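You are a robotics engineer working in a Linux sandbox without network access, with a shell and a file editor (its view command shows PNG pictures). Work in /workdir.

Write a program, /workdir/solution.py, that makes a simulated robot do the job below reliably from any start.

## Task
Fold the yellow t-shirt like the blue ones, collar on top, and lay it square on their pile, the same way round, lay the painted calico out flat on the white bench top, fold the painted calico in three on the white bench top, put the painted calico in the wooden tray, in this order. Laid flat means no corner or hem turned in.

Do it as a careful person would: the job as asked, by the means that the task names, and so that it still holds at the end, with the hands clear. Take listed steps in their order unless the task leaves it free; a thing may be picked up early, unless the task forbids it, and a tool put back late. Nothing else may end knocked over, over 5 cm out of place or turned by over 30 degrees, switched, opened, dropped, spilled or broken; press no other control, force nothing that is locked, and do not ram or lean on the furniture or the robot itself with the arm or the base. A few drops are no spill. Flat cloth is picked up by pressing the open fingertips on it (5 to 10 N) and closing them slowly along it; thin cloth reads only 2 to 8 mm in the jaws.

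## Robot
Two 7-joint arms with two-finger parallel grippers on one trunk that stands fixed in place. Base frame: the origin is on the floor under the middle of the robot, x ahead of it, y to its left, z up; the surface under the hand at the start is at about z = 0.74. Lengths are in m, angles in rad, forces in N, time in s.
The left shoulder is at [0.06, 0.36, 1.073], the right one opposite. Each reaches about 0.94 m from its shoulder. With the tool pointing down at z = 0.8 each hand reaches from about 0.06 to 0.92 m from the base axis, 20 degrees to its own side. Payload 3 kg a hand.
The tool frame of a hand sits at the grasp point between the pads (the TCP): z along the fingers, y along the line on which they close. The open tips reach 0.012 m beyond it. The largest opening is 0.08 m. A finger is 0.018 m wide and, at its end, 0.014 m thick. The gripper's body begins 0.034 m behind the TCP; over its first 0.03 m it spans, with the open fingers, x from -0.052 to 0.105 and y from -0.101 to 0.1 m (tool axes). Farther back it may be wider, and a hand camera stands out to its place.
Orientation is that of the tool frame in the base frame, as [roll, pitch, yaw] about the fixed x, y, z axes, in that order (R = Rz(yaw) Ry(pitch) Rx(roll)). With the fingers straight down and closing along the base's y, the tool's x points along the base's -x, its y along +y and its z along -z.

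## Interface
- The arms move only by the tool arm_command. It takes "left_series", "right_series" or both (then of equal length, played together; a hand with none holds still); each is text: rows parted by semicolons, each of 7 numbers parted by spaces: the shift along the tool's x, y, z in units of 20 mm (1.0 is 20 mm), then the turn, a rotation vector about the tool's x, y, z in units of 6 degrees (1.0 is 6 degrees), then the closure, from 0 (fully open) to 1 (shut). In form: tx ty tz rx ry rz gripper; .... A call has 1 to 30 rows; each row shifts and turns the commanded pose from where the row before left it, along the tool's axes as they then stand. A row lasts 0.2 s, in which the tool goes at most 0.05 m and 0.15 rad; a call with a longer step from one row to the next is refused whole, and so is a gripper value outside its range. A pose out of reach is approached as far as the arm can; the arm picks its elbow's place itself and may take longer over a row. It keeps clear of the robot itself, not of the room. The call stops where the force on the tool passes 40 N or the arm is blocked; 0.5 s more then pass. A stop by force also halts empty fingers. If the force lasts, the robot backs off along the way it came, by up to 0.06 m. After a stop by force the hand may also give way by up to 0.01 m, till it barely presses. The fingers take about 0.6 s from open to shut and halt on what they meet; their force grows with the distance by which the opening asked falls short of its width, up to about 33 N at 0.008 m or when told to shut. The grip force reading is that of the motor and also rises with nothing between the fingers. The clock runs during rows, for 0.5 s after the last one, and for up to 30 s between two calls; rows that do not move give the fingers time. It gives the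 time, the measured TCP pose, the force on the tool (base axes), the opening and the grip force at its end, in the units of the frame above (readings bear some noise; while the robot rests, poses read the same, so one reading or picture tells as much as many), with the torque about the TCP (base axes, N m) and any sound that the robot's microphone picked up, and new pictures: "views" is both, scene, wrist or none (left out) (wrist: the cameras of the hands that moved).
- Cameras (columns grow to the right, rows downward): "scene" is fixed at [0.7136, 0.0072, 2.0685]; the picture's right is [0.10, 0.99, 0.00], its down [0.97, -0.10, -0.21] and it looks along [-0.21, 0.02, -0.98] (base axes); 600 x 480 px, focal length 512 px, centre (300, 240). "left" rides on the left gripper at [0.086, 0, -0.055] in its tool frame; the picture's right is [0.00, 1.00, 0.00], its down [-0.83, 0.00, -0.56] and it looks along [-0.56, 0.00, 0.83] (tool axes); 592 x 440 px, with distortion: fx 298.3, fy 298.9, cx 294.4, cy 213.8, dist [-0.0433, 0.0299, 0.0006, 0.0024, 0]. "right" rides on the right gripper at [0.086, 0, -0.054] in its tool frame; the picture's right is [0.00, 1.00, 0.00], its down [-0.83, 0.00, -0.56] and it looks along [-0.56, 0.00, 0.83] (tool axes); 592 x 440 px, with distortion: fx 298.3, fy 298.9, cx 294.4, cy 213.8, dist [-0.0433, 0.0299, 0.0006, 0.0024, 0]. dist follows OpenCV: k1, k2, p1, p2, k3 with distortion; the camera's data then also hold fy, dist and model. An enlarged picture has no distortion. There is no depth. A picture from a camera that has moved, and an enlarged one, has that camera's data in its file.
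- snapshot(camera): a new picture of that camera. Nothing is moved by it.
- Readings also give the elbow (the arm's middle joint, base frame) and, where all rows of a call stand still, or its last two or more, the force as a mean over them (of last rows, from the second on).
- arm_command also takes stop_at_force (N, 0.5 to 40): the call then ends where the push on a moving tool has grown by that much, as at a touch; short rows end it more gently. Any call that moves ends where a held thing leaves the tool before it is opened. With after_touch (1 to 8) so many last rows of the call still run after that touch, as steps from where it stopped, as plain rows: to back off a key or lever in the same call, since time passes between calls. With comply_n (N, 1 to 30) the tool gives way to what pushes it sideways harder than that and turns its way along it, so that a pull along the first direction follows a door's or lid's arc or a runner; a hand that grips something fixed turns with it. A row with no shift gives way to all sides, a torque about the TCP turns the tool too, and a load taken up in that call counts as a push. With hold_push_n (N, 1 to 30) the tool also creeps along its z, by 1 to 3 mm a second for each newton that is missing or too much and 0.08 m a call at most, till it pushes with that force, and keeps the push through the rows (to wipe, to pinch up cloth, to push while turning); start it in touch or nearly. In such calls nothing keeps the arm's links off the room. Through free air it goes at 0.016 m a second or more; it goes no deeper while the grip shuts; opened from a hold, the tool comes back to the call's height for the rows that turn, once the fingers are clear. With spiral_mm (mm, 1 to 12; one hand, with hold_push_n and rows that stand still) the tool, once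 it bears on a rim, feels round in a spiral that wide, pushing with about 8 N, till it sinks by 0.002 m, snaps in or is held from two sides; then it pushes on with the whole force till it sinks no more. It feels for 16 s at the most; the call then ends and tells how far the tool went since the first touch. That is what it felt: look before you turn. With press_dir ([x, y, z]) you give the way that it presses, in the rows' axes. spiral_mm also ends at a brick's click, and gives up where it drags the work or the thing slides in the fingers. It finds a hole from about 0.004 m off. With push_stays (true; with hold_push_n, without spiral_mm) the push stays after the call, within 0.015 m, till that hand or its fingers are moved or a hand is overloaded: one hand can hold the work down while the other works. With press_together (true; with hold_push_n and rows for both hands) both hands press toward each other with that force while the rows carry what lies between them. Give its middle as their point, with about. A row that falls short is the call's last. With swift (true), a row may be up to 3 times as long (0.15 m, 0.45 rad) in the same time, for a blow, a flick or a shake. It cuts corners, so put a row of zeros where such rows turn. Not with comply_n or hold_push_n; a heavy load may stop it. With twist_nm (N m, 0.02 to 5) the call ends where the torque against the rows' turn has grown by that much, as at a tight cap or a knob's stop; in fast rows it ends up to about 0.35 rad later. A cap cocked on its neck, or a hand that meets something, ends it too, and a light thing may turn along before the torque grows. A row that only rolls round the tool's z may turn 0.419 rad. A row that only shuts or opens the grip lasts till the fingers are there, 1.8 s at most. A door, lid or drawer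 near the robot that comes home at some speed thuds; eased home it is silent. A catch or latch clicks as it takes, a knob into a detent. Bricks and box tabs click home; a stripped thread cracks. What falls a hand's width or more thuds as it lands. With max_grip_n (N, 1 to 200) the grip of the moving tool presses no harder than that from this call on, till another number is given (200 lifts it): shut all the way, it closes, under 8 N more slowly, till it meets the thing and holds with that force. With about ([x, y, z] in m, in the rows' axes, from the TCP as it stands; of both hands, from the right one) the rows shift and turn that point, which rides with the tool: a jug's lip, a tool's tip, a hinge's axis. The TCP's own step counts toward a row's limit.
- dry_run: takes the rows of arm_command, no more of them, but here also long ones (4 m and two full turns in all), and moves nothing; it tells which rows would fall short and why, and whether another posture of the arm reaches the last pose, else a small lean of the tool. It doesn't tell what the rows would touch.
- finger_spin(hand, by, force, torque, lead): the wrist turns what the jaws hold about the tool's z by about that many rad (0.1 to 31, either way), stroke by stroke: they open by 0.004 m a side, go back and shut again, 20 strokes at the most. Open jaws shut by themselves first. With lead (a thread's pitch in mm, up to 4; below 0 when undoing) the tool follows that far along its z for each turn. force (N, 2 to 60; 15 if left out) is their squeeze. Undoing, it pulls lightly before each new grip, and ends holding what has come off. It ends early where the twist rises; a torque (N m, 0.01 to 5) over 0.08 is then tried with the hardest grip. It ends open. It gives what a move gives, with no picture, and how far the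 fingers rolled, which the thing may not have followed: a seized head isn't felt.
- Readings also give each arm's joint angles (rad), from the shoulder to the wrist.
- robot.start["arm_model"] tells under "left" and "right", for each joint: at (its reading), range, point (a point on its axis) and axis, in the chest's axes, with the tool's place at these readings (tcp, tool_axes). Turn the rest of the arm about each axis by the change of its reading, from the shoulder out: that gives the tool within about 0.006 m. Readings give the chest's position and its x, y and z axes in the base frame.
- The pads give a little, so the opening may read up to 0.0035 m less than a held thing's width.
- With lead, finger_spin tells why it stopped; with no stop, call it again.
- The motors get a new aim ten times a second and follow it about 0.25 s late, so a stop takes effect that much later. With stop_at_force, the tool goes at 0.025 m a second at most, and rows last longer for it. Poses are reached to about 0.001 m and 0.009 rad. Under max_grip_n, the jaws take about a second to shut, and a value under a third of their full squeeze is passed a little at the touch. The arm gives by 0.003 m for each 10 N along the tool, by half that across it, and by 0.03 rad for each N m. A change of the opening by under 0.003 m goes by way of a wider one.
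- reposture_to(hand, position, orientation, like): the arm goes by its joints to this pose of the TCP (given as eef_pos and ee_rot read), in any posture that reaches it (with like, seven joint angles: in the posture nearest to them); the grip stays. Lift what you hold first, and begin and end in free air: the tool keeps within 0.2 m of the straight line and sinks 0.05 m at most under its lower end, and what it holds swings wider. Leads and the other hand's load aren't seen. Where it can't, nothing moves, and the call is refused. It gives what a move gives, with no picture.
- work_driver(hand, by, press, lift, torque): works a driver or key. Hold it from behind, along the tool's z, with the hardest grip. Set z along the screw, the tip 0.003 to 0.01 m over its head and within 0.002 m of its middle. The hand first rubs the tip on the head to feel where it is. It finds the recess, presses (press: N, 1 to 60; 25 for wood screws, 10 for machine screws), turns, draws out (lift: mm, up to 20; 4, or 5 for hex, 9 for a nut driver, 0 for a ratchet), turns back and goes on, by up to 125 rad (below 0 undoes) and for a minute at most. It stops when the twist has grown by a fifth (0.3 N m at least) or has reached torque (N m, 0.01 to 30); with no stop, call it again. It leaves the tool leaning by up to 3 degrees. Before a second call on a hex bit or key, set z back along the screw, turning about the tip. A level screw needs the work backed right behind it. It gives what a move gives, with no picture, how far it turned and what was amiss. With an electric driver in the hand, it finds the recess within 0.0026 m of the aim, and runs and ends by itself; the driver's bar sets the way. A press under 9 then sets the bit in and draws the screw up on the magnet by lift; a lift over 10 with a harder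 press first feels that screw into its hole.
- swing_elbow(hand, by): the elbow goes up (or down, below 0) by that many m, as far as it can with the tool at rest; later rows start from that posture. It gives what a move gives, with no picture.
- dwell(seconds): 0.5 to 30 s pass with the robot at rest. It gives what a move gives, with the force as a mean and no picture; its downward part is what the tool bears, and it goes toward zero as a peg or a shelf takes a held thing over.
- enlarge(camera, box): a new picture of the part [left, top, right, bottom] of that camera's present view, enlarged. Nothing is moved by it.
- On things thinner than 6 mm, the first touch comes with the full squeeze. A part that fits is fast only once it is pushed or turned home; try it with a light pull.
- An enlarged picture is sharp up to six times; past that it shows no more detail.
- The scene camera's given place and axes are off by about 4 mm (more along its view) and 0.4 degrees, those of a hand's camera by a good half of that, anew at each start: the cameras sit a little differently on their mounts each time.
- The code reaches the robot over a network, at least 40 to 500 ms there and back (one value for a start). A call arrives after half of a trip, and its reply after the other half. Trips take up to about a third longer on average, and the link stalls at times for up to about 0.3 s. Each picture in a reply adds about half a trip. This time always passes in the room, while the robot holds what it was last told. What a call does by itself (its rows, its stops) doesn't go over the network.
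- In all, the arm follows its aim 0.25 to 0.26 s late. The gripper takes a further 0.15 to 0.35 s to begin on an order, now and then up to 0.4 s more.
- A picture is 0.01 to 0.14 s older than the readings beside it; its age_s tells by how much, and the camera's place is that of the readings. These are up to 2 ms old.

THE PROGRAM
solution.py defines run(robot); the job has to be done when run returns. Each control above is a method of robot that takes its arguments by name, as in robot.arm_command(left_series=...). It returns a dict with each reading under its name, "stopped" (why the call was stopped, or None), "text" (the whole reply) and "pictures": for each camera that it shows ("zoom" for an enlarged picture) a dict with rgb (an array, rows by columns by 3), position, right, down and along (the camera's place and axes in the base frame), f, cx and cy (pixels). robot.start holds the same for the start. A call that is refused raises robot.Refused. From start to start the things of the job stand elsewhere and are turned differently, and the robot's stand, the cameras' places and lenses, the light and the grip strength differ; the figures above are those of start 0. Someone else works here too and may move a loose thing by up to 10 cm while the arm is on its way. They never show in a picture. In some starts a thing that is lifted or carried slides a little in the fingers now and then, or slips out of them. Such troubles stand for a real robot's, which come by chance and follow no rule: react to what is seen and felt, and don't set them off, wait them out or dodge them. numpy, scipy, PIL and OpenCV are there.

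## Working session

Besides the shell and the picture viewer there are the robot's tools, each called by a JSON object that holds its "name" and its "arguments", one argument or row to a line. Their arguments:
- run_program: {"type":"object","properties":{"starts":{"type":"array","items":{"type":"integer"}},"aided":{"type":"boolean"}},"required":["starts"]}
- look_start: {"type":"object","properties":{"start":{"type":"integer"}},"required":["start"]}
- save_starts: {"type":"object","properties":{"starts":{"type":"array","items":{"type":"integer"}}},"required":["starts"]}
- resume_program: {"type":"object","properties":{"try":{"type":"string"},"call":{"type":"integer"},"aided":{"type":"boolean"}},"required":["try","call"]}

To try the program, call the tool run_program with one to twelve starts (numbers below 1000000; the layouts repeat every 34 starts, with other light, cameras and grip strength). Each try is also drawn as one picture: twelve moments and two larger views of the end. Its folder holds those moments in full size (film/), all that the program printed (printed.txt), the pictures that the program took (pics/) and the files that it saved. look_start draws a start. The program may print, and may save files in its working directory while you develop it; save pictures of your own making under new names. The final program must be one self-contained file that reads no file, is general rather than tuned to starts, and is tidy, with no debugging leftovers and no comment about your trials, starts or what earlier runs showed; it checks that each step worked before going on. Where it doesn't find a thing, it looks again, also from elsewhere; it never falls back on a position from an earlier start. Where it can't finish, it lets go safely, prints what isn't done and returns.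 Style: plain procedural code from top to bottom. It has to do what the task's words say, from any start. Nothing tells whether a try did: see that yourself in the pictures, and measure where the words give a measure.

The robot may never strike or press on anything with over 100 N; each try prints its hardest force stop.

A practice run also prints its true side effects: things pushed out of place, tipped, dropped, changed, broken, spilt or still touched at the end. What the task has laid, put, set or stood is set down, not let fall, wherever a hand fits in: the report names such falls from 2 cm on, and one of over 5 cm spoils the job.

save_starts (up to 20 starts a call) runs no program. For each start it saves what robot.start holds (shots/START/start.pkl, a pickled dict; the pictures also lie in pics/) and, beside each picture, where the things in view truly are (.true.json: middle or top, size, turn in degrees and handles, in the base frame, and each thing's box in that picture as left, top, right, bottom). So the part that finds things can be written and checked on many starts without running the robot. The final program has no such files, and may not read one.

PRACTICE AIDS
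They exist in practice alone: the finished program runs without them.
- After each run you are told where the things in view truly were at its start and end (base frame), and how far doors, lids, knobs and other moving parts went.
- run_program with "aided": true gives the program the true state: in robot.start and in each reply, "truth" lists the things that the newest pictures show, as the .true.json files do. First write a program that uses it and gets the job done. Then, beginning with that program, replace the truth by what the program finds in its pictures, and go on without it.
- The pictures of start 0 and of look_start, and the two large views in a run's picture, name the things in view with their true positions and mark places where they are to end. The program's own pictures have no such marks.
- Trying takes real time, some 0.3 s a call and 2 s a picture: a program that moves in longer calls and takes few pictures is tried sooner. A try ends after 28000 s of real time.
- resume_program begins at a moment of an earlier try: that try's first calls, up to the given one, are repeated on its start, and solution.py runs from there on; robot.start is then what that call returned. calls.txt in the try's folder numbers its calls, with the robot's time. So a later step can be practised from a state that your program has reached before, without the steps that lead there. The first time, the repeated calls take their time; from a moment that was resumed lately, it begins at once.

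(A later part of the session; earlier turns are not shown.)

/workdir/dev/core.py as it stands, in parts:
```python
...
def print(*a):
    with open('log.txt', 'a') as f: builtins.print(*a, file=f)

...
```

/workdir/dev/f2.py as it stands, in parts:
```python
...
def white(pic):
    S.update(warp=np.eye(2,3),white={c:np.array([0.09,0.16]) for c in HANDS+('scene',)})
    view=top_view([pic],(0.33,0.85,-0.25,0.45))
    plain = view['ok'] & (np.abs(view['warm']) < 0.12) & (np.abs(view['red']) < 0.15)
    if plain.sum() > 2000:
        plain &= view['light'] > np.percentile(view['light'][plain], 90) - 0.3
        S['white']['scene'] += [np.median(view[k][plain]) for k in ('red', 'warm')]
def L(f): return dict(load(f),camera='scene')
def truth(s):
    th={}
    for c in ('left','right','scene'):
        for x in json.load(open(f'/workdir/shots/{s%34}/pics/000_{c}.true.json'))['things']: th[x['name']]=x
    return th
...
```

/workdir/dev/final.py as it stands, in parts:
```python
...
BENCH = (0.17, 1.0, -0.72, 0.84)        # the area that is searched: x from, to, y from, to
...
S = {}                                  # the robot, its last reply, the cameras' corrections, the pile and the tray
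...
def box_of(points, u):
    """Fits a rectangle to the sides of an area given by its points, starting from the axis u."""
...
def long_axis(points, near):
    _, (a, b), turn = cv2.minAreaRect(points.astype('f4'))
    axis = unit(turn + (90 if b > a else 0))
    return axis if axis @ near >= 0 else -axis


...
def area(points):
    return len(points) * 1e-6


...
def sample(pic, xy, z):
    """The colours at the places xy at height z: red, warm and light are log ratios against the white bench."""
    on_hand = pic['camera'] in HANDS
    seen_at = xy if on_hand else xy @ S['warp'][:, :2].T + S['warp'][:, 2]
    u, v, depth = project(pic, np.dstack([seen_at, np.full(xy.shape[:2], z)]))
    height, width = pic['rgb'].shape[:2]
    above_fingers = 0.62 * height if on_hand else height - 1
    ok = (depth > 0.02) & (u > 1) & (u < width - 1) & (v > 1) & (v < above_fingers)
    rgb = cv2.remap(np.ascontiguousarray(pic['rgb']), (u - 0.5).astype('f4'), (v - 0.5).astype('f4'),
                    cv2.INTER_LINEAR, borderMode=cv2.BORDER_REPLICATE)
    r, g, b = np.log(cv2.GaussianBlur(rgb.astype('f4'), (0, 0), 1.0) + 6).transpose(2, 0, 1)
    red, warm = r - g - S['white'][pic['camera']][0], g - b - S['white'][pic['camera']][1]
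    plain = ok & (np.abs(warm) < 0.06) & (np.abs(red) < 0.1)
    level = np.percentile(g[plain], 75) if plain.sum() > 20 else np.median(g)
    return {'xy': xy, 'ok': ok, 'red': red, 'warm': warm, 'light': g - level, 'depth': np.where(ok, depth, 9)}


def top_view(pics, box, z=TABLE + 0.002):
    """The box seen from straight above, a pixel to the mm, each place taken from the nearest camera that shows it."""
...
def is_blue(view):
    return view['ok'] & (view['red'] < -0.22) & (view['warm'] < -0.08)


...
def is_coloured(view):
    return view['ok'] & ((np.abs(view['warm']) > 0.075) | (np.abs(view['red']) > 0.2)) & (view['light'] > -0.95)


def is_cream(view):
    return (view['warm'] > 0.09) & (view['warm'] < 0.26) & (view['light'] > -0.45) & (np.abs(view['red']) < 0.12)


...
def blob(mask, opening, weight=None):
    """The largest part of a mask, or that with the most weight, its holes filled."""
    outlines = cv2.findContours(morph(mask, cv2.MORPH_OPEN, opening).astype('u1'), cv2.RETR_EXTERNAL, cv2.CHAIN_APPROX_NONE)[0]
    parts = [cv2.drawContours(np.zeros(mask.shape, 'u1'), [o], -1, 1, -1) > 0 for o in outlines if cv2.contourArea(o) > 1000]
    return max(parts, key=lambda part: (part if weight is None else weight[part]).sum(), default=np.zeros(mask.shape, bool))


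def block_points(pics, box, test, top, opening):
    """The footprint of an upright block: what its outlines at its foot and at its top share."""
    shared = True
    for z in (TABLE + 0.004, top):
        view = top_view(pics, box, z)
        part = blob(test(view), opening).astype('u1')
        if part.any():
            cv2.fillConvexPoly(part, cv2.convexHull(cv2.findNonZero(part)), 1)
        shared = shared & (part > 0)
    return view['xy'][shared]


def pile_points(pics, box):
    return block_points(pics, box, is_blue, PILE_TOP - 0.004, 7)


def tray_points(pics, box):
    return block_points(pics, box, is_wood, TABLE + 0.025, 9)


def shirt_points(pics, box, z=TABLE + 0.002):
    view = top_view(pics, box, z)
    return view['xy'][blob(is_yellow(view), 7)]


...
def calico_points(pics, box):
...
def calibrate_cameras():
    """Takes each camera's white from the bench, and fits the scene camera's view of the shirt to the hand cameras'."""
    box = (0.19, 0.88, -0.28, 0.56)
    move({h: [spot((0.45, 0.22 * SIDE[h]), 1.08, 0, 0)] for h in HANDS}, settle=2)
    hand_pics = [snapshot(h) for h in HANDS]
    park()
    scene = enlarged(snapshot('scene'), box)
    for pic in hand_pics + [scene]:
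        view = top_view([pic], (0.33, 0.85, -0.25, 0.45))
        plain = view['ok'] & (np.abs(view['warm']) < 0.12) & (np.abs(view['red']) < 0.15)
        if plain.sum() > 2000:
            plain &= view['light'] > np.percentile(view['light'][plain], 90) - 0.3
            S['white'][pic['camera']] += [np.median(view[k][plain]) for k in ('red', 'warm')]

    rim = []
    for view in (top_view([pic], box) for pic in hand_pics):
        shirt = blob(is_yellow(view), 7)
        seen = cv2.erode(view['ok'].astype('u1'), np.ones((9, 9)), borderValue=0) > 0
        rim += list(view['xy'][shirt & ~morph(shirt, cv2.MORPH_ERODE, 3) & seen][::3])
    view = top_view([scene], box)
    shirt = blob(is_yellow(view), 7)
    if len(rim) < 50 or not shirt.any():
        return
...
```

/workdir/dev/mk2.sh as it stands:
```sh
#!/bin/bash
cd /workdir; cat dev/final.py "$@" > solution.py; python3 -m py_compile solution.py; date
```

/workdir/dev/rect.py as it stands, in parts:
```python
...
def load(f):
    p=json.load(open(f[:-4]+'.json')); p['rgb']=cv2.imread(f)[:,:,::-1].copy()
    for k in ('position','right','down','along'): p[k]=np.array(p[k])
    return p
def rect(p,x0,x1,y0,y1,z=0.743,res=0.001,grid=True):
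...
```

View /tmp/a.png

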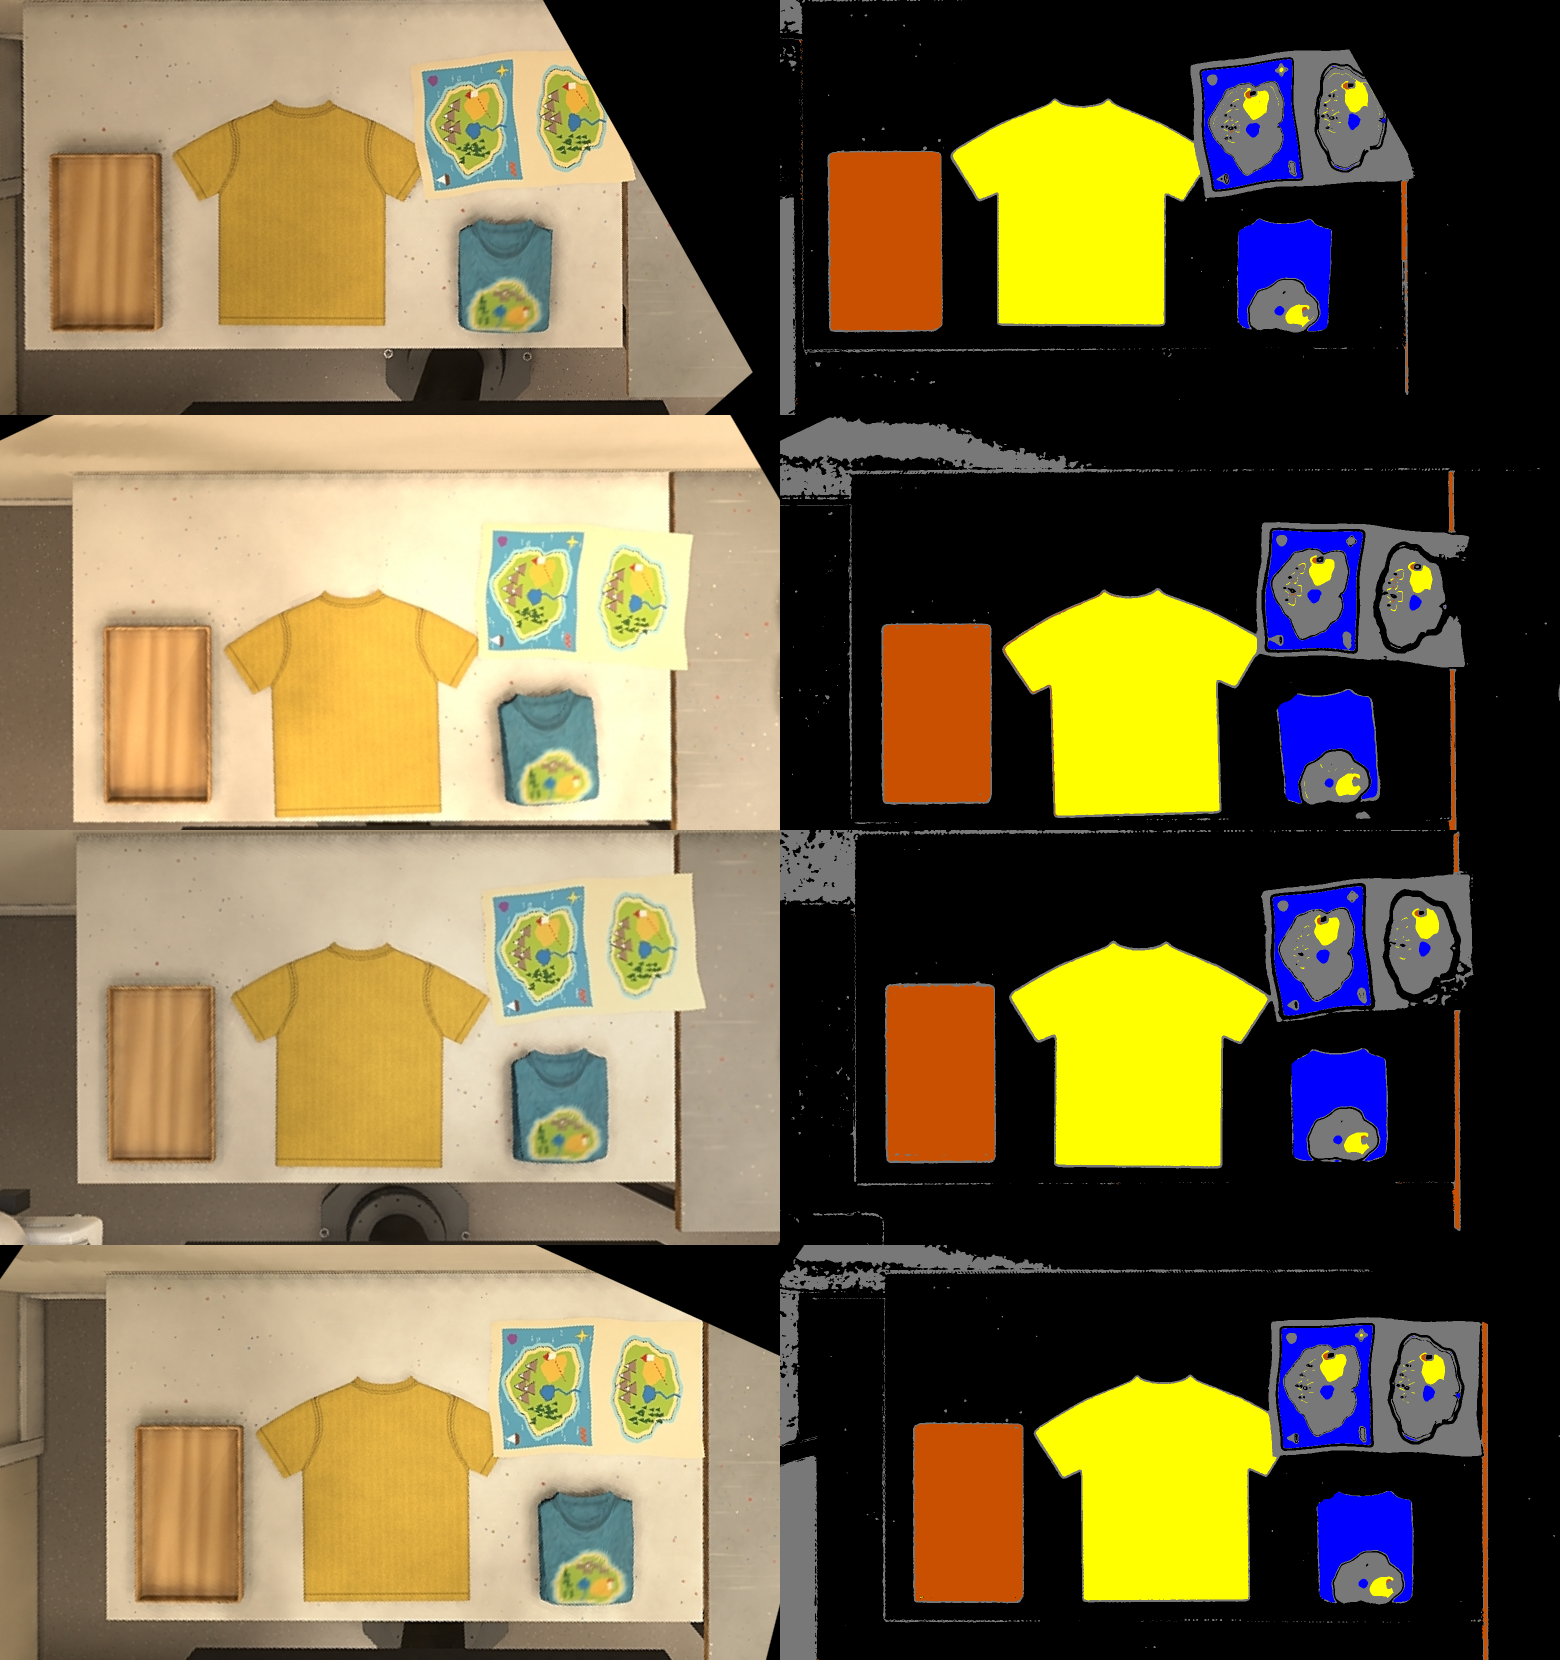

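```bash
cd /workdir; cat > dev/f4.py <<'EOF'
import sys; sys.path.insert(0,'/workdir/dev')
from f2 import *
np.set_printoptions(precision=2,suppress=True,linewidth=200)
for f in sorted(glob.glob('/workdir/runs/01[2-5]*/pics/005_scene.png')):
    s=int(f.split('start')[1].split('/')[0])
    pic=L(f); white(pic); th=truth(s); v=top_view([pic],BENCH)
    pc=np.array([x for n,x in th.items() if 'blue' in n][0]['centre'][:2])
    b=is_blue(v); near=np.linalg.norm(v['xy']-pc,axis=-1)<0.16
    cc=np.array(th['painted calico']['centre'][:2]); nc=np.linalg.norm(v['xy']-cc,axis=-1)<0.25
    nc&=~near
    if f.split('/')[3][:3] in('012','013'):
      print(f.split('/')[3],'pile n',(b&near).sum(),np.array([np.median(v[k][b&near]) for k in('red','warm','light')]),np.percentile(v['light'][b&near],[5,95]),'sea n',(b&nc).sum(),np.array([np.median(v[k][b&nc]) for k in('red','warm','light')]),np.percentile(v['light'][b&nc],[5,95]), 'bench rgb',np.median(rect(pic,.75,.8,0.1,0.3,grid=False).reshape(-1,3),0))
EOF
python3 dev/f4.py
```

```text
012_start0 pile n 27410 [-0.47 -0.21 -0.5 ] [-0.94 -0.39] sea n 20689 [-0.53 -0.24 -0.23] [-0.47  0.02] bench rgb [195. 175. 147.]
012_start1 pile n 25732 [-0.47 -0.21 -0.46] [-0.66 -0.38] sea n 9665 [-0.51 -0.23 -0.39] [-0.77 -0.14] bench rgb [168. 143.  57.]
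012_start13 pile n 26656 [-0.47 -0.21 -0.48] [-0.7  -0.37] sea n 20843 [-0.52 -0.24 -0.25] [-0.48  0.01] bench rgb [195. 178. 148.]
012_start18 pile n 27944 [-0.47 -0.2  -0.53] [-1.07 -0.41] sea n 20429 [-0.53 -0.23 -0.25] [-0.48 -0.01] bench rgb [189. 173. 150.]
012_start19 pile n 26233 [-0.46 -0.21 -0.46] [-0.68 -0.35] sea n 20292 [-0.49 -0.23 -0.21] [-0.42  0.02] bench rgb [208. 188. 162.]
012_start2 pile n 26954 [-0.47 -0.21 -0.5 ] [-0.8 -0.4] sea n 9721 [-0.53 -0.23 -0.4 ] [-0.79 -0.17] bench rgb [174. 159. 139.]
012_start20 pile n 26869 [-0.41 -0.2  -0.48] [-0.91 -0.37] sea n 20241 [-0.45 -0.23 -0.22] [-0.42  0.02] bench rgb [254. 226. 186.]
012_start25 pile n 26161 [-0.45 -0.2  -0.44] [-0.68 -0.36] sea n 9800 [-0.5  -0.22 -0.38] [-0.77 -0.14] bench rgb [216. 184. 151.]
012_start28 pile n 27667 [-0.47 -0.21 -0.42] [-0.82 -0.32] sea n 20873 [-0.51 -0.23 -0.17] [-0.41  0.06] bench rgb [183. 145.  57.]
012_start33 pile n 27169 [-0.45 -0.2  -0.41] [-0.98 -0.33] sea n 20643 [-0.47 -0.22 -0.17] [-0.39  0.07] bench rgb [208. 190. 163.]
012_start4 pile n 26441 [-0.47 -0.2  -0.46] [-0.7  -0.36] sea n 20635 [-0.53 -0.23 -0.21] [-0.44  0.05] bench rgb [194. 177. 145.]
012_start7 pile n 26649 [-0.46 -0.2  -0.43] [-0.65 -0.32] sea n 21100 [-0.53 -0.23 -0.2 ] [-0.44  0.07] bench rgb [185. 142.  54.]
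013_start1 pile n 25725 [-0.47 -0.21 -0.46] [-0.66 -0.38] sea n 9664 [-0.51 -0.23 -0.39] [-0.77 -0.14] bench rgb [168. 143.  57.]
013_start11 pile n 26631 [-0.47 -0.21 -0.44] [-0.66 -0.34] sea n 20537 [-0.53 -0.23 -0.22] [-0.44  0.04] bench rgb [183. 165. 139.]
013_start18 pile n 27943 [-0.47 -0.2  -0.53] [-1.07 -0.41] sea n 20434 [-0.53 -0.23 -0.25] [-0.48 -0.01] bench rgb [189. 173. 149.]
013_start20 pile n 26875 [-0.41 -0.2  -0.48] [-0.91 -0.37] sea n 20233 [-0.45 -0.23 -0.22] [-0.42  0.02] bench rgb [254. 227. 186.]
013_start22 pile n 26354 [-0.47 -0.21 -0.45] [-0.68 -0.35] sea n 20660 [-0.53 -0.24 -0.22] [-0.44  0.03] bench rgb [170. 154. 132.]
013_start25 pile n 26161 [-0.45 -0.2  -0.44] [-0.68 -0.36] sea n 9799 [-0.5  -0.22 -0.38] [-0.77 -0.14] bench rgb [216. 184. 151.]
013_start27 pile n 27584 [-0.47 -0.21 -0.45] [-0.82 -0.35] sea n 21256 [-0.52 -0.24 -0.21] [-0.42  0.06] bench rgb [221. 201. 167.]
013_start33 pile n 27164 [-0.45 -0.2  -0.41] [-0.98 -0.33] sea n 20645 [-0.47 -0.22 -0.17] [-0.39  0.07] bench rgb [208. 190. 163.]
013_start4 pile n 26422 [-0.47 -0.21 -0.46] [-0.7  -0.37] sea n 20628 [-0.53 -0.23 -0.21] [-0.44  0.05] bench rgb [194. 177. 145.]
013_start5 pile n 28127 [-0.45 -0.2  -0.42] [-1.   -0.32] sea n 20419 [-0.46 -0.22 -0.19] [-0.38  0.02] bench rgb [237. 216. 186.]
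013_start6 pile n 28025 [-0.5  -0.31 -0.27] [-0.69 -0.06] sea n 22560 [-0.54 -0.34 -0.03] [-0.22  0.23] bench rgb [176. 162. 159.]
013_start8 pile n 25753 [-0.46 -0.2  -0.44] [-0.68 -0.35] sea n 19178 [-0.47 -0.22 -0.2 ] [-0.41  0.01] bench rgb [179. 143.  56.]
```

```bash
cd /workdir; cat > dev/f5.py <<'EOF'
import sys; sys.path.insert(0,'/workdir/dev')
from f2 import *
np.set_printoptions(precision=2,suppress=True,linewidth=200)
def wb(pic):
    S['white'][pic['camera']]=np.array([0.09,0.16])
    for w in (0.3,0.1):
        view=top_view([pic],(0.33,0.85,-0.25,0.45))
        plain = view['ok'] & (np.abs(view['warm']) < w) & (np.abs(view['red']) < w)
        if plain.sum() > 2000:
            plain &= view['light'] > np.percentile(view['light'][plain], 90) - 0.3
            S['white'][pic['camera']] += [np.median(view[k][plain]) for k in ('red', 'warm')]
    return S['white'][pic['camera']].copy()
if __name__=='__main__':
  S.update(warp=np.eye(2,3),white={})
  for s in sorted(map(int,os.listdir('/workdir/shots'))):
    st=pickle.load(open(f'/workdir/shots/{s}/start.pkl','rb'))
    o=[]
    for c in ('scene','left','right'):
        pic=dict(st['pictures'][c],camera=c); o+=[c[0],wb(pic),int(np.percentile(pic['rgb'][...,0],90)),'%.2f'%(pic['rgb'][...,0]>252).mean()]
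    print(s,*o)
EOF
python3 dev/f5.py
```

```text
0 s [0.1  0.17] 215 0.00 l [0.09 0.17] 197 0.00 r [0.07 0.14] 237 0.05
1 s [0.03 0.13] 194 0.00 l [0.1  0.17] 191 0.00 r [0.11 0.19] 199 0.00
2 s [0.08 0.13] 186 0.00 l [0.09 0.14] 177 0.00 r [0.07 0.14] 192 0.00
3 s [0.08 0.14] 222 0.02 l [0.1  0.14] 208 0.00 r [0.04 0.16] 198 0.00
4 s [0.09 0.18] 224 0.03 l [0.09 0.21] 185 0.00 r [0.1  0.16] 192 0.00
5 s [0.09 0.14] 249 0.08 l [0.09 0.17] 255 0.19 r [0.08 0.16] 208 0.00
6 s [0.08 0.02] 202 0.01 l [0.05 0.14] 206 0.00 r [0.09 0.15] 224 0.00
7 s [0.11 0.17] 221 0.01 l [0.07 0.14] 188 0.00 r [0.11 0.19] 207 0.00
8 s [0.07 0.17] 201 0.00 l [0.09 0.18] 201 0.00 r [0.14 0.2 ] 227 0.03
9 s [0.05 0.09] 170 0.00 l [0.1  0.14] 205 0.00 r [0.09 0.11] 231 0.01
10 s [0.06 0.17] 206 0.00 l [0.1  0.16] 212 0.00 r [0.11 0.16] 217 0.00
11 s [0.1  0.16] 204 0.00 l [0.07 0.11] 177 0.00 r [0.07 0.1 ] 204 0.00
12 s [0.07 0.13] 192 0.00 l [0.11 0.14] 194 0.00 r [0.13 0.15] 230 0.00
13 s [0.09 0.17] 206 0.00 l [0.08 0.17] 207 0.00 r [0.1  0.18] 213 0.00
14 s [0.1  0.16] 219 0.01 l [0.12 0.17] 205 0.00 r [0.12 0.16] 214 0.00
15 s [0.15 0.19] 222 0.00 l [0.11 0.16] 195 0.00 r [0.11 0.16] 221 0.00
16 s [0.07 0.16] 233 0.04 l [0.12 0.18] 206 0.00 r [0.11 0.18] 219 0.00
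17 s [0.1  0.14] 220 0.00 l [0.11 0.16] 214 0.00 r [0.11 0.16] 212 0.00
18 s [0.09 0.14] 206 0.01 l [0.09 0.15] 201 0.00 r [0.09 0.15] 186 0.00
19 s [0.1  0.14] 225 0.00 l [0.14 0.19] 207 0.00 r [0.1  0.15] 198 0.00
20 s [0.05 0.19] 255 0.23 l [0.1  0.16] 212 0.00 r [0.12 0.18] 237 0.02
21 s [0.09 0.12] 210 0.00 l [0.12 0.15] 220 0.00 r [0.05 0.11] 186 0.00
22 s [0.09 0.14] 195 0.00 l [0.1  0.15] 185 0.00 r [0.08 0.14] 218 0.00
23 s [0.08 0.11] 194 0.00 l [0.1  0.14] 181 0.00 r [0.09 0.11] 218 0.00
24 s [0.09 0.15] 210 0.01 l [0.09 0.14] 202 0.00 r [0.11 0.17] 203 0.00
25 s [0.15 0.19] 237 0.04 l [0.08 0.16] 213 0.00 r [0.07 0.14] 209 0.00
26 s [0.12 0.14] 209 0.00 l [0.13 0.2 ] 203 0.00 r [0.1  0.16] 182 0.00
27 s [0.09 0.18] 235 0.04 l [0.15 0.24] 229 0.02 r [0.07 0.18] 206 0.00
28 s [0.07 0.14] 224 0.00 l [0.11 0.16] 235 0.02 r [0.05 0.11] 228 0.00
29 s [0.07 0.13] 211 0.00 l [0.08 0.15] 197 0.00 r [0.08 0.13] 195 0.00
30 s [0.06 0.15] 225 0.01 l [0.12 0.16] 222 0.01 r [0.09 0.18] 209 0.00
31 s [0.09 0.12] 201 0.00 l [0.11 0.17] 192 0.00 r [0.09 0.13] 216 0.00
32 s [0.09 0.15] 231 0.04 l [0.17 0.2 ] 189 0.00 r [0.12 0.17] 231 0.03
33 s [0.07 0.14] 221 0.00 l [0.11 0.2 ] 255 0.36 r [0.1  0.19] 223 0.00
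34 s [0.12 0.2 ] 231 0.00 l [0.07 0.14] 214 0.00 r [0.11 0.16] 220 0.00
35 s [0.12 0.17] 226 0.02 l [0.1  0.16] 181 0.00 r [0.12 0.17] 215 0.00
36 s [0.05 0.09] 208 0.01 l [0.1  0.13] 187 0.00 r [0.06 0.09] 200 0.00
69 s [0.09 0.16] 196 0.00 l [0.09 0.17] 158 0.00 r [0.13 0.18] 197 0.00
70 s [0.08 0.15] 218 0.02 l [0.1  0.18] 206 0.00 r [0.08 0.14] 188 0.00
104 s [0.11 0.18] 252 0.10 l [0.07 0.14] 239 0.05 r [0.12 0.16] 222 0.00
```

```bash
cd /workdir; cat > dev/f6.py <<'EOF'
import sys; sys.path.insert(0,'/workdir/dev')
from f5 import *
ims=[]
S.update(warp=np.eye(2,3),white={})
for f in sys.argv[2:]:
    wb(L(os.path.dirname(f)+'/005_scene.png')); pic=L(f)
    box=(0.25,0.95,-0.6,0.35) if 'zoom' not in f else (0.25,0.75,-0.3,0.4)
    v=top_view([pic],box); im=rect(pic,*box,0.742,0.001,False)
    g=lambda a,s: cv2.applyColorMap(np.clip(128+a[::-1,::-1]*s,0,255).astype('u1'),cv2.COLORMAP_JET)[:,:,::-1]
    r=np.hstack([im[:v['ok'].shape[0],:v['ok'].shape[1]],g(v['warm'],640),g(v['red'],640),g(v['light'],400)]); ims.append(cv2.resize(r,(1800,int(1800*r.shape[0]/r.shape[1])),interpolation=cv2.INTER_AREA))
cv2.imwrite(sys.argv[1],np.vstack(ims)[:,:,::-1])
EOF
ls runs/015_start20/pics | grep zoom.png | tr '\n' ' '; python3 dev/f6.py /tmp/a.png runs/015_start20/pics/005_scene.png runs/015_start20/pics/032_zoom.png runs/015_start33/pics/005_scene.png runs/015_start33/pics/032_zoom.png runs/015_start5/pics/032_zoom.png
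```

```text
004_zoom.png 006_zoom.png 016_zoom.png 024_zoom.png 032_zoom.png 043_zoom.png 053_zoom.png 065_zoom.png 075_zoom.png 085_zoom.png 094_zoom.png 104_zoom.png 116_zoom.png Traceback (most recent call last):
  File "/workdir/dev/f6.py", line 6, in <module>
    wb(L(os.path.dirname(f)+'/005_scene.png')); pic=L(f)
                                                    ~^^^
  File "/workdir/dev/f2.py", line 12, in L
    def L(f): return dict(load(f),camera='scene')
                          ~~~~^^^
  File "/workdir/dev/rect.py", line 5, in load
    p=json.load(open(f[:-4]+'.json')); p['rgb']=cv2.imread(f)[:,:,::-1].copy()
                ~~~~^^^^^^^^^^^^^^^^
FileNotFoundError: [Errno 2] No such file or directory: 'runs/015_start5/pics/032_zoom.json'
```

View /tmp/a.png

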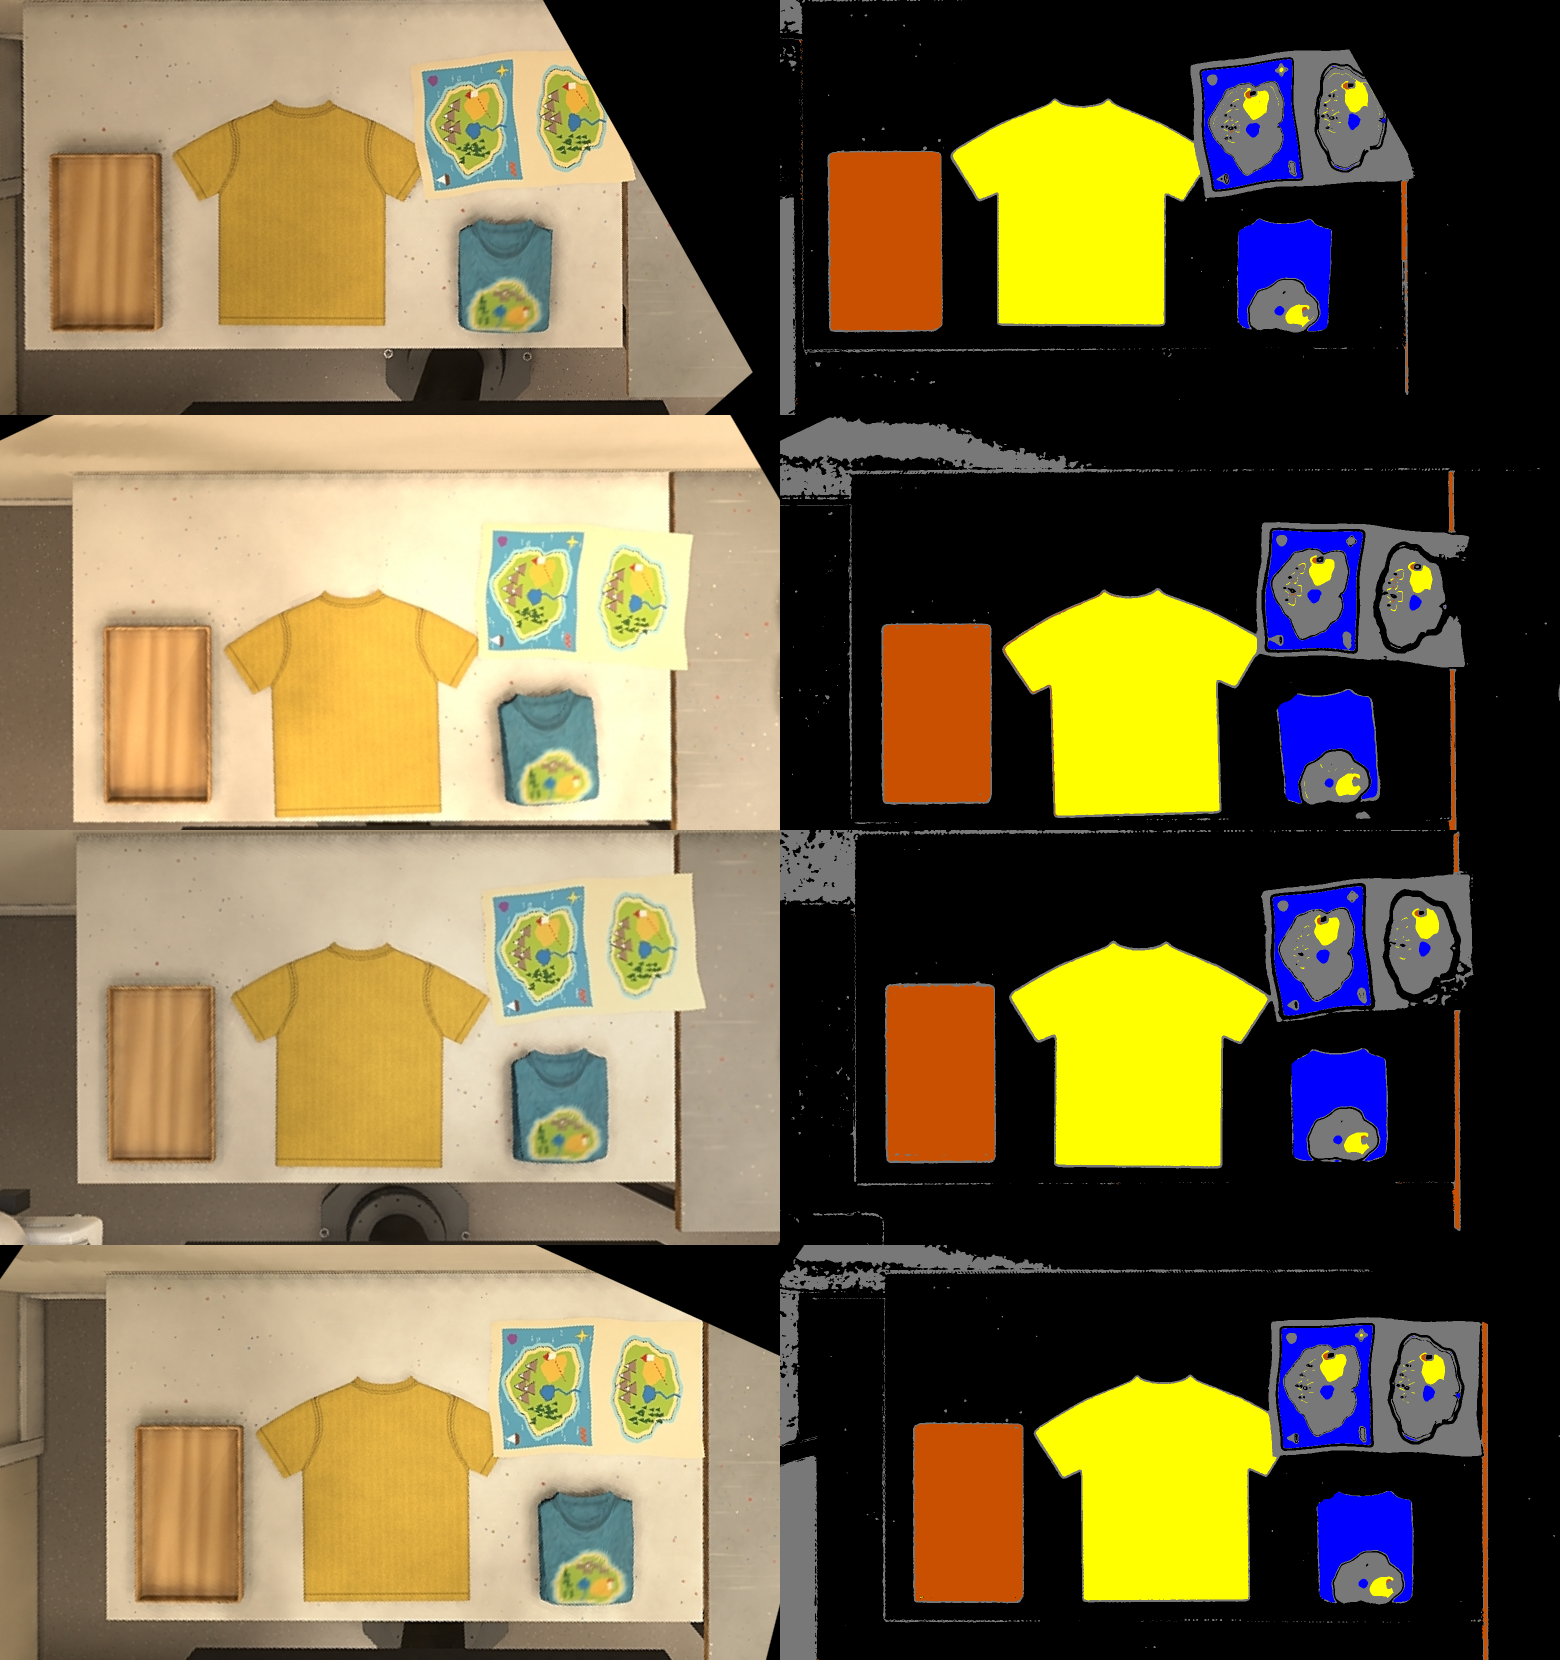

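```bash
cd /workdir; rm /tmp/a.png; python3 dev/f6.py /tmp/a.png runs/015_start20/pics/005_scene.png runs/015_start20/pics/032_zoom.png runs/015_start33/pics/005_scene.png && echo ok
```

```text
ok
```

View /tmp/a.png

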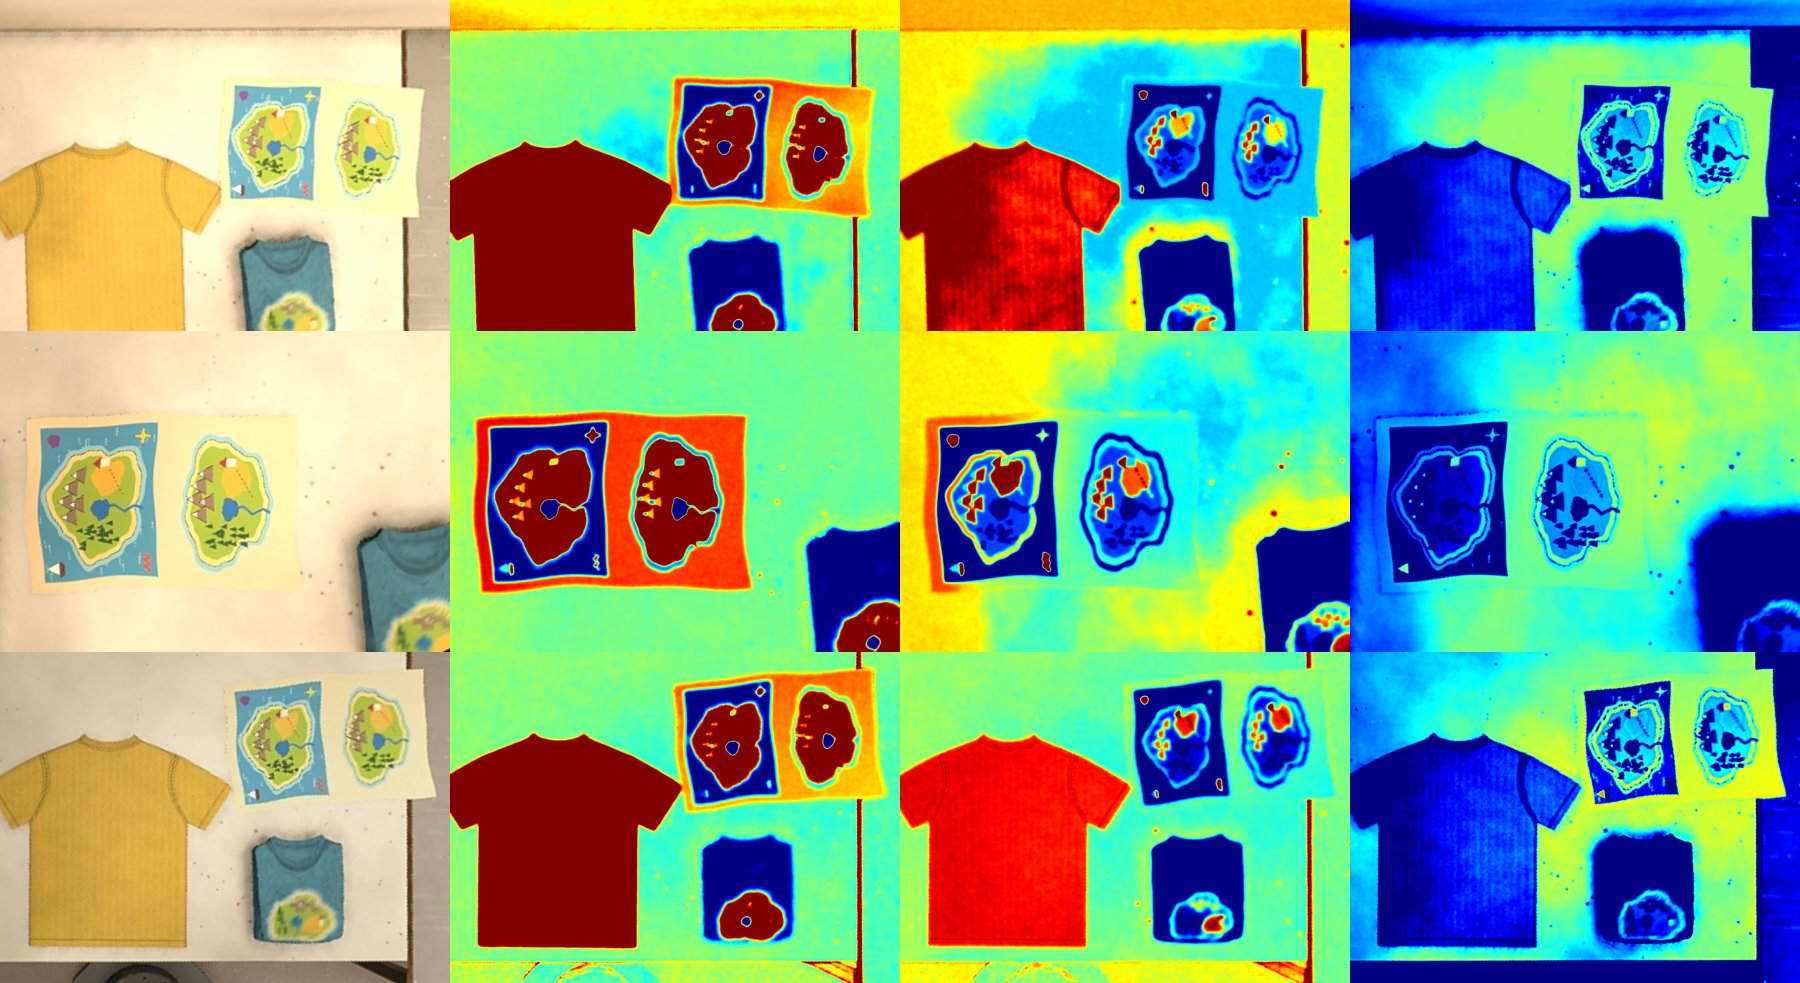

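```bash
cd /workdir; python3 - <<'EOF'
import re
p='dev/final.py'; s=open(p).read()
s=s.replace("""    level = np.percentile(g[plain], 75) if plain.sum() > 20 else np.median(g)
    return {'xy': xy, 'ok': ok, 'red': red, 'warm': warm, 'light': g - level, 'depth': np.where(ok, depth, 9)}
""","""    level = np.percentile(g[plain], 75) if plain.sum() > 20 else np.median(g)
    tint = cv2.blur(warm * plain, (201, 201)) / (cv2.blur(plain.astype('f4'), (201, 201)) + 0.02)
    return {'xy': xy, 'ok': ok, 'red': red, 'warm': warm, 'warmer': warm - tint, 'light': g - level,
            'depth': np.where(ok, depth, 9)}
""")
s=s.replace('''"""The colours at the places xy at height z: red, warm and light are log ratios against the white bench."""''',
'''"""The colours at the places xy at height z, as log ratios against the white bench (warmer: the bench near by)."""''')
s=s.replace("((np.abs(view['warm']) > 0.075) | (np.abs(view['red']) > 0.2))","((np.abs(view['warmer']) > 0.068) | (np.abs(view['red']) > 0.2))")
s=s.replace("(view['warm'] > 0.09) & (view['warm'] < 0.26) & (view['light'] > -0.45)","(view['warmer'] > 0.08) & (view['warmer'] < 0.26) & (view['light'] > -0.45)")
s=s.replace("""    \"\"\"The footprint of an upright block: what its outlines at its foot and at its top share.\"\"\"""","""    \"\"\"The footprint of the largest dark block of a colour: what its outlines at its foot and at its top share.\"\"\"""")
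s=s.replace("part = blob(test(view), opening).astype('u1')","part = blob(test(view), opening, -view['light'] * test(view)).astype('u1')")
s=s.replace("""    for pic in hand_pics + [scene]:
        view = top_view([pic], (0.33, 0.85, -0.25, 0.45))
        plain = view['ok'] & (np.abs(view['warm']) < 0.12) & (np.abs(view['red']) < 0.15)
        if plain.sum() > 2000:
            plain &= view['light'] > np.percentile(view['light'][plain], 90) - 0.3
            S['white'][pic['camera']] += [np.median(view[k][plain]) for k in ('red', 'warm')]
""","""    for pic in hand_pics + [scene]:
        for cast in (0.3, 0.08):
            view = top_view([pic], (0.33, 0.85, -0.25, 0.45))
            plain = view['ok'] & (np.abs(view['warm']) < cast) & (np.abs(view['red']) < cast)
            if plain.sum() > 2000:
                plain &= view['light'] > np.percentile(view['light'][plain], 90) - 0.3
                S['white'][pic['camera']] += [np.median(view[k][plain]) for k in ('red', 'warm')]
""")
open(p,'w').write(s)
EOF
cat > dev/f7.py <<'EOF'
import sys; sys.path.insert(0,'/workdir/dev')
from f5 import *
S.update(warp=np.eye(2,3),white={})
seen=set()
for f in sorted(glob.glob('/workdir/runs/01*/pics/005_scene.png')):
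    s=int(f.split('start')[1].split('/')[0])
    if s in seen: continue
    seen.add(s)
    pic=L(f); wb(pic); th=truth(s)
    S['pile']=box_of(pile_points([pic],BENCH),X); T=tray_points([pic],BENCH); S['tray']=box_of(T,long_axis(T,X))
    c=box_of(calico_points([pic],BENCH),Y); sh=shirt_points([pic],BENCH)
    print(s,'P',d(S['pile']),'| T',d(S['tray']),'| C',d(c),th['painted calico']['centre'][:2],'| S %.3f'%area(sh))
EOF
python3 dev/f7.py
```

```text
0 P (0.365,-0.377) a-3.1 L0.205 W0.175 A0.035 | T (0.396,0.469) a-3.1 L0.346 W0.208 A0.072 | C (0.689,-0.451) a87.5 L0.422 W0.268 A0.114 [0.676, -0.444] | S 0.157
1 P (0.461,-0.258) a1.7 L0.205 W0.174 A0.035 | T (0.525,0.476) a0.1 L0.345 W0.206 A0.071 | C (0.730,-0.366) a87.5 L0.268 W0.218 A0.060 [0.722, -0.366] | S 0.156
13 P (0.346,-0.346) a-0.8 L0.204 W0.178 A0.036 | T (0.451,0.488) a1.9 L0.349 W0.212 A0.074 | C (0.649,-0.393) a98.1 L0.354 W0.275 A0.097 [0.652, -0.435] | S 0.158
18 P (0.355,-0.254) a1.3 L0.204 W0.175 A0.035 | T (0.414,0.533) a-0.0 L0.348 W0.208 A0.073 | C (0.694,-0.319) a90.1 L0.417 W0.267 A0.111 [0.694, -0.327] | S 0.158
19 P (0.394,-0.331) a0.5 L0.208 W0.178 A0.036 | T (0.488,0.515) a2.1 L0.345 W0.209 A0.072 | C (0.718,-0.376) a81.3 L0.416 W0.265 A0.111 [0.724, -0.364] | S 0.153
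2 P (0.397,-0.361) a0.1 L0.207 W0.175 A0.036 | T (0.735,0.463) a2.5 L0.348 W0.208 A0.073 | C (0.671,-0.414) a86.8 L0.269 W0.218 A0.060 [0.672, -0.416] | S 0.157
20 P (0.344,-0.249) a4.5 L0.202 W0.174 A0.035 | T (0.407,0.522) a0.3 L0.346 W0.206 A0.072 | C (0.644,-0.320) a86.0 L0.409 W0.264 A0.080 [0.65, -0.325] | S 0.156
25 P (0.454,-0.327) a-1.2 L0.204 W0.177 A0.035 | T (0.526,0.430) a0.1 L0.346 W0.207 A0.072 | C (0.725,-0.409) a86.6 L0.265 W0.217 A0.058 [0.722, -0.416] | S 0.156
28 P (0.449,-0.240) a-1.9 L0.216 W0.175 A0.037 | T (0.521,0.573) a-0.0 L0.346 W0.206 A0.072 | C (0.739,-0.247) a89.2 L0.432 W0.267 A0.116 [0.738, -0.236] | S 0.154
33 P (0.452,-0.271) a0.8 L0.213 W0.174 A0.036 | T (0.514,0.514) a0.1 L0.344 W0.207 A0.071 | C (0.766,-0.339) a93.7 L0.415 W0.263 A0.111 [0.766, -0.333] | S 0.156
4 P (0.402,-0.273) a1.8 L0.214 W0.179 A0.037 | T (0.472,0.520) a-0.4 L0.346 W0.207 A0.072 | C (0.712,-0.332) a94.2 L0.421 W0.268 A0.114 [0.712, -0.326] | S 0.157
7 P (0.457,-0.169) a-1.5 L0.205 W0.178 A0.036 | T (0.522,0.619) a0.3 L0.347 W0.207 A0.072 | C (0.758,-0.176) a103.8 L0.374 W0.275 A0.102 [0.752, -0.198] | S 0.157
11 P (0.449,-0.383) a-0.7 L0.205 W0.178 A0.036 | T (0.516,0.419) a0.2 L0.345 W0.205 A0.071 | C (0.754,-0.374) a91.4 L0.395 W0.267 A0.102 [0.754, -0.382] | S 0.154
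22 P (0.407,-0.363) a-3.0 L0.205 W0.178 A0.036 | T (0.476,0.422) a0.0 L0.345 W0.205 A0.071 | C (0.708,-0.404) a99.8 L0.357 W0.278 A0.099 [0.702, -0.435] | S 0.155
27 P (0.403,-0.326) a0.6 L0.204 W0.178 A0.036 | T (0.469,0.457) a0.0 L0.344 W0.205 A0.071 | C (0.717,-0.350) a89.1 L0.417 W0.265 A0.113 [0.716, -0.336] | S 0.154
5 P (0.402,-0.338) a1.3 L0.203 W0.172 A0.035 | T (0.469,0.468) a-0.0 L0.345 W0.205 A0.071 | C (0.701,-0.361) a88.1 L0.425 W0.267 A0.114 [0.699, -0.347] | S 0.155
6 P (0.355,-0.277) a-2.3 L0.205 W0.174 A0.035 | T (0.428,0.544) a14.9 L0.346 W0.207 A0.072 | C (0.688,-0.321) a85.9 L0.416 W0.266 A0.112 [0.686, -0.32] | S 0.153
8 P (0.457,-0.253) a3.2 L0.207 W0.176 A0.036 | T (0.514,0.528) a-0.0 L0.344 W0.204 A0.070 | C (0.764,-0.290) a84.7 L0.421 W0.263 A0.113 [0.767, -0.295] | S 0.152
32 P (0.462,-0.234) a-1.8 L0.207 W0.175 A0.036 | T (0.523,0.522) a0.1 L0.345 W0.207 A0.072 | C (0.758,-0.318) a94.3 L0.420 W0.267 A0.113 [0.753, -0.316] | S 0.156
```

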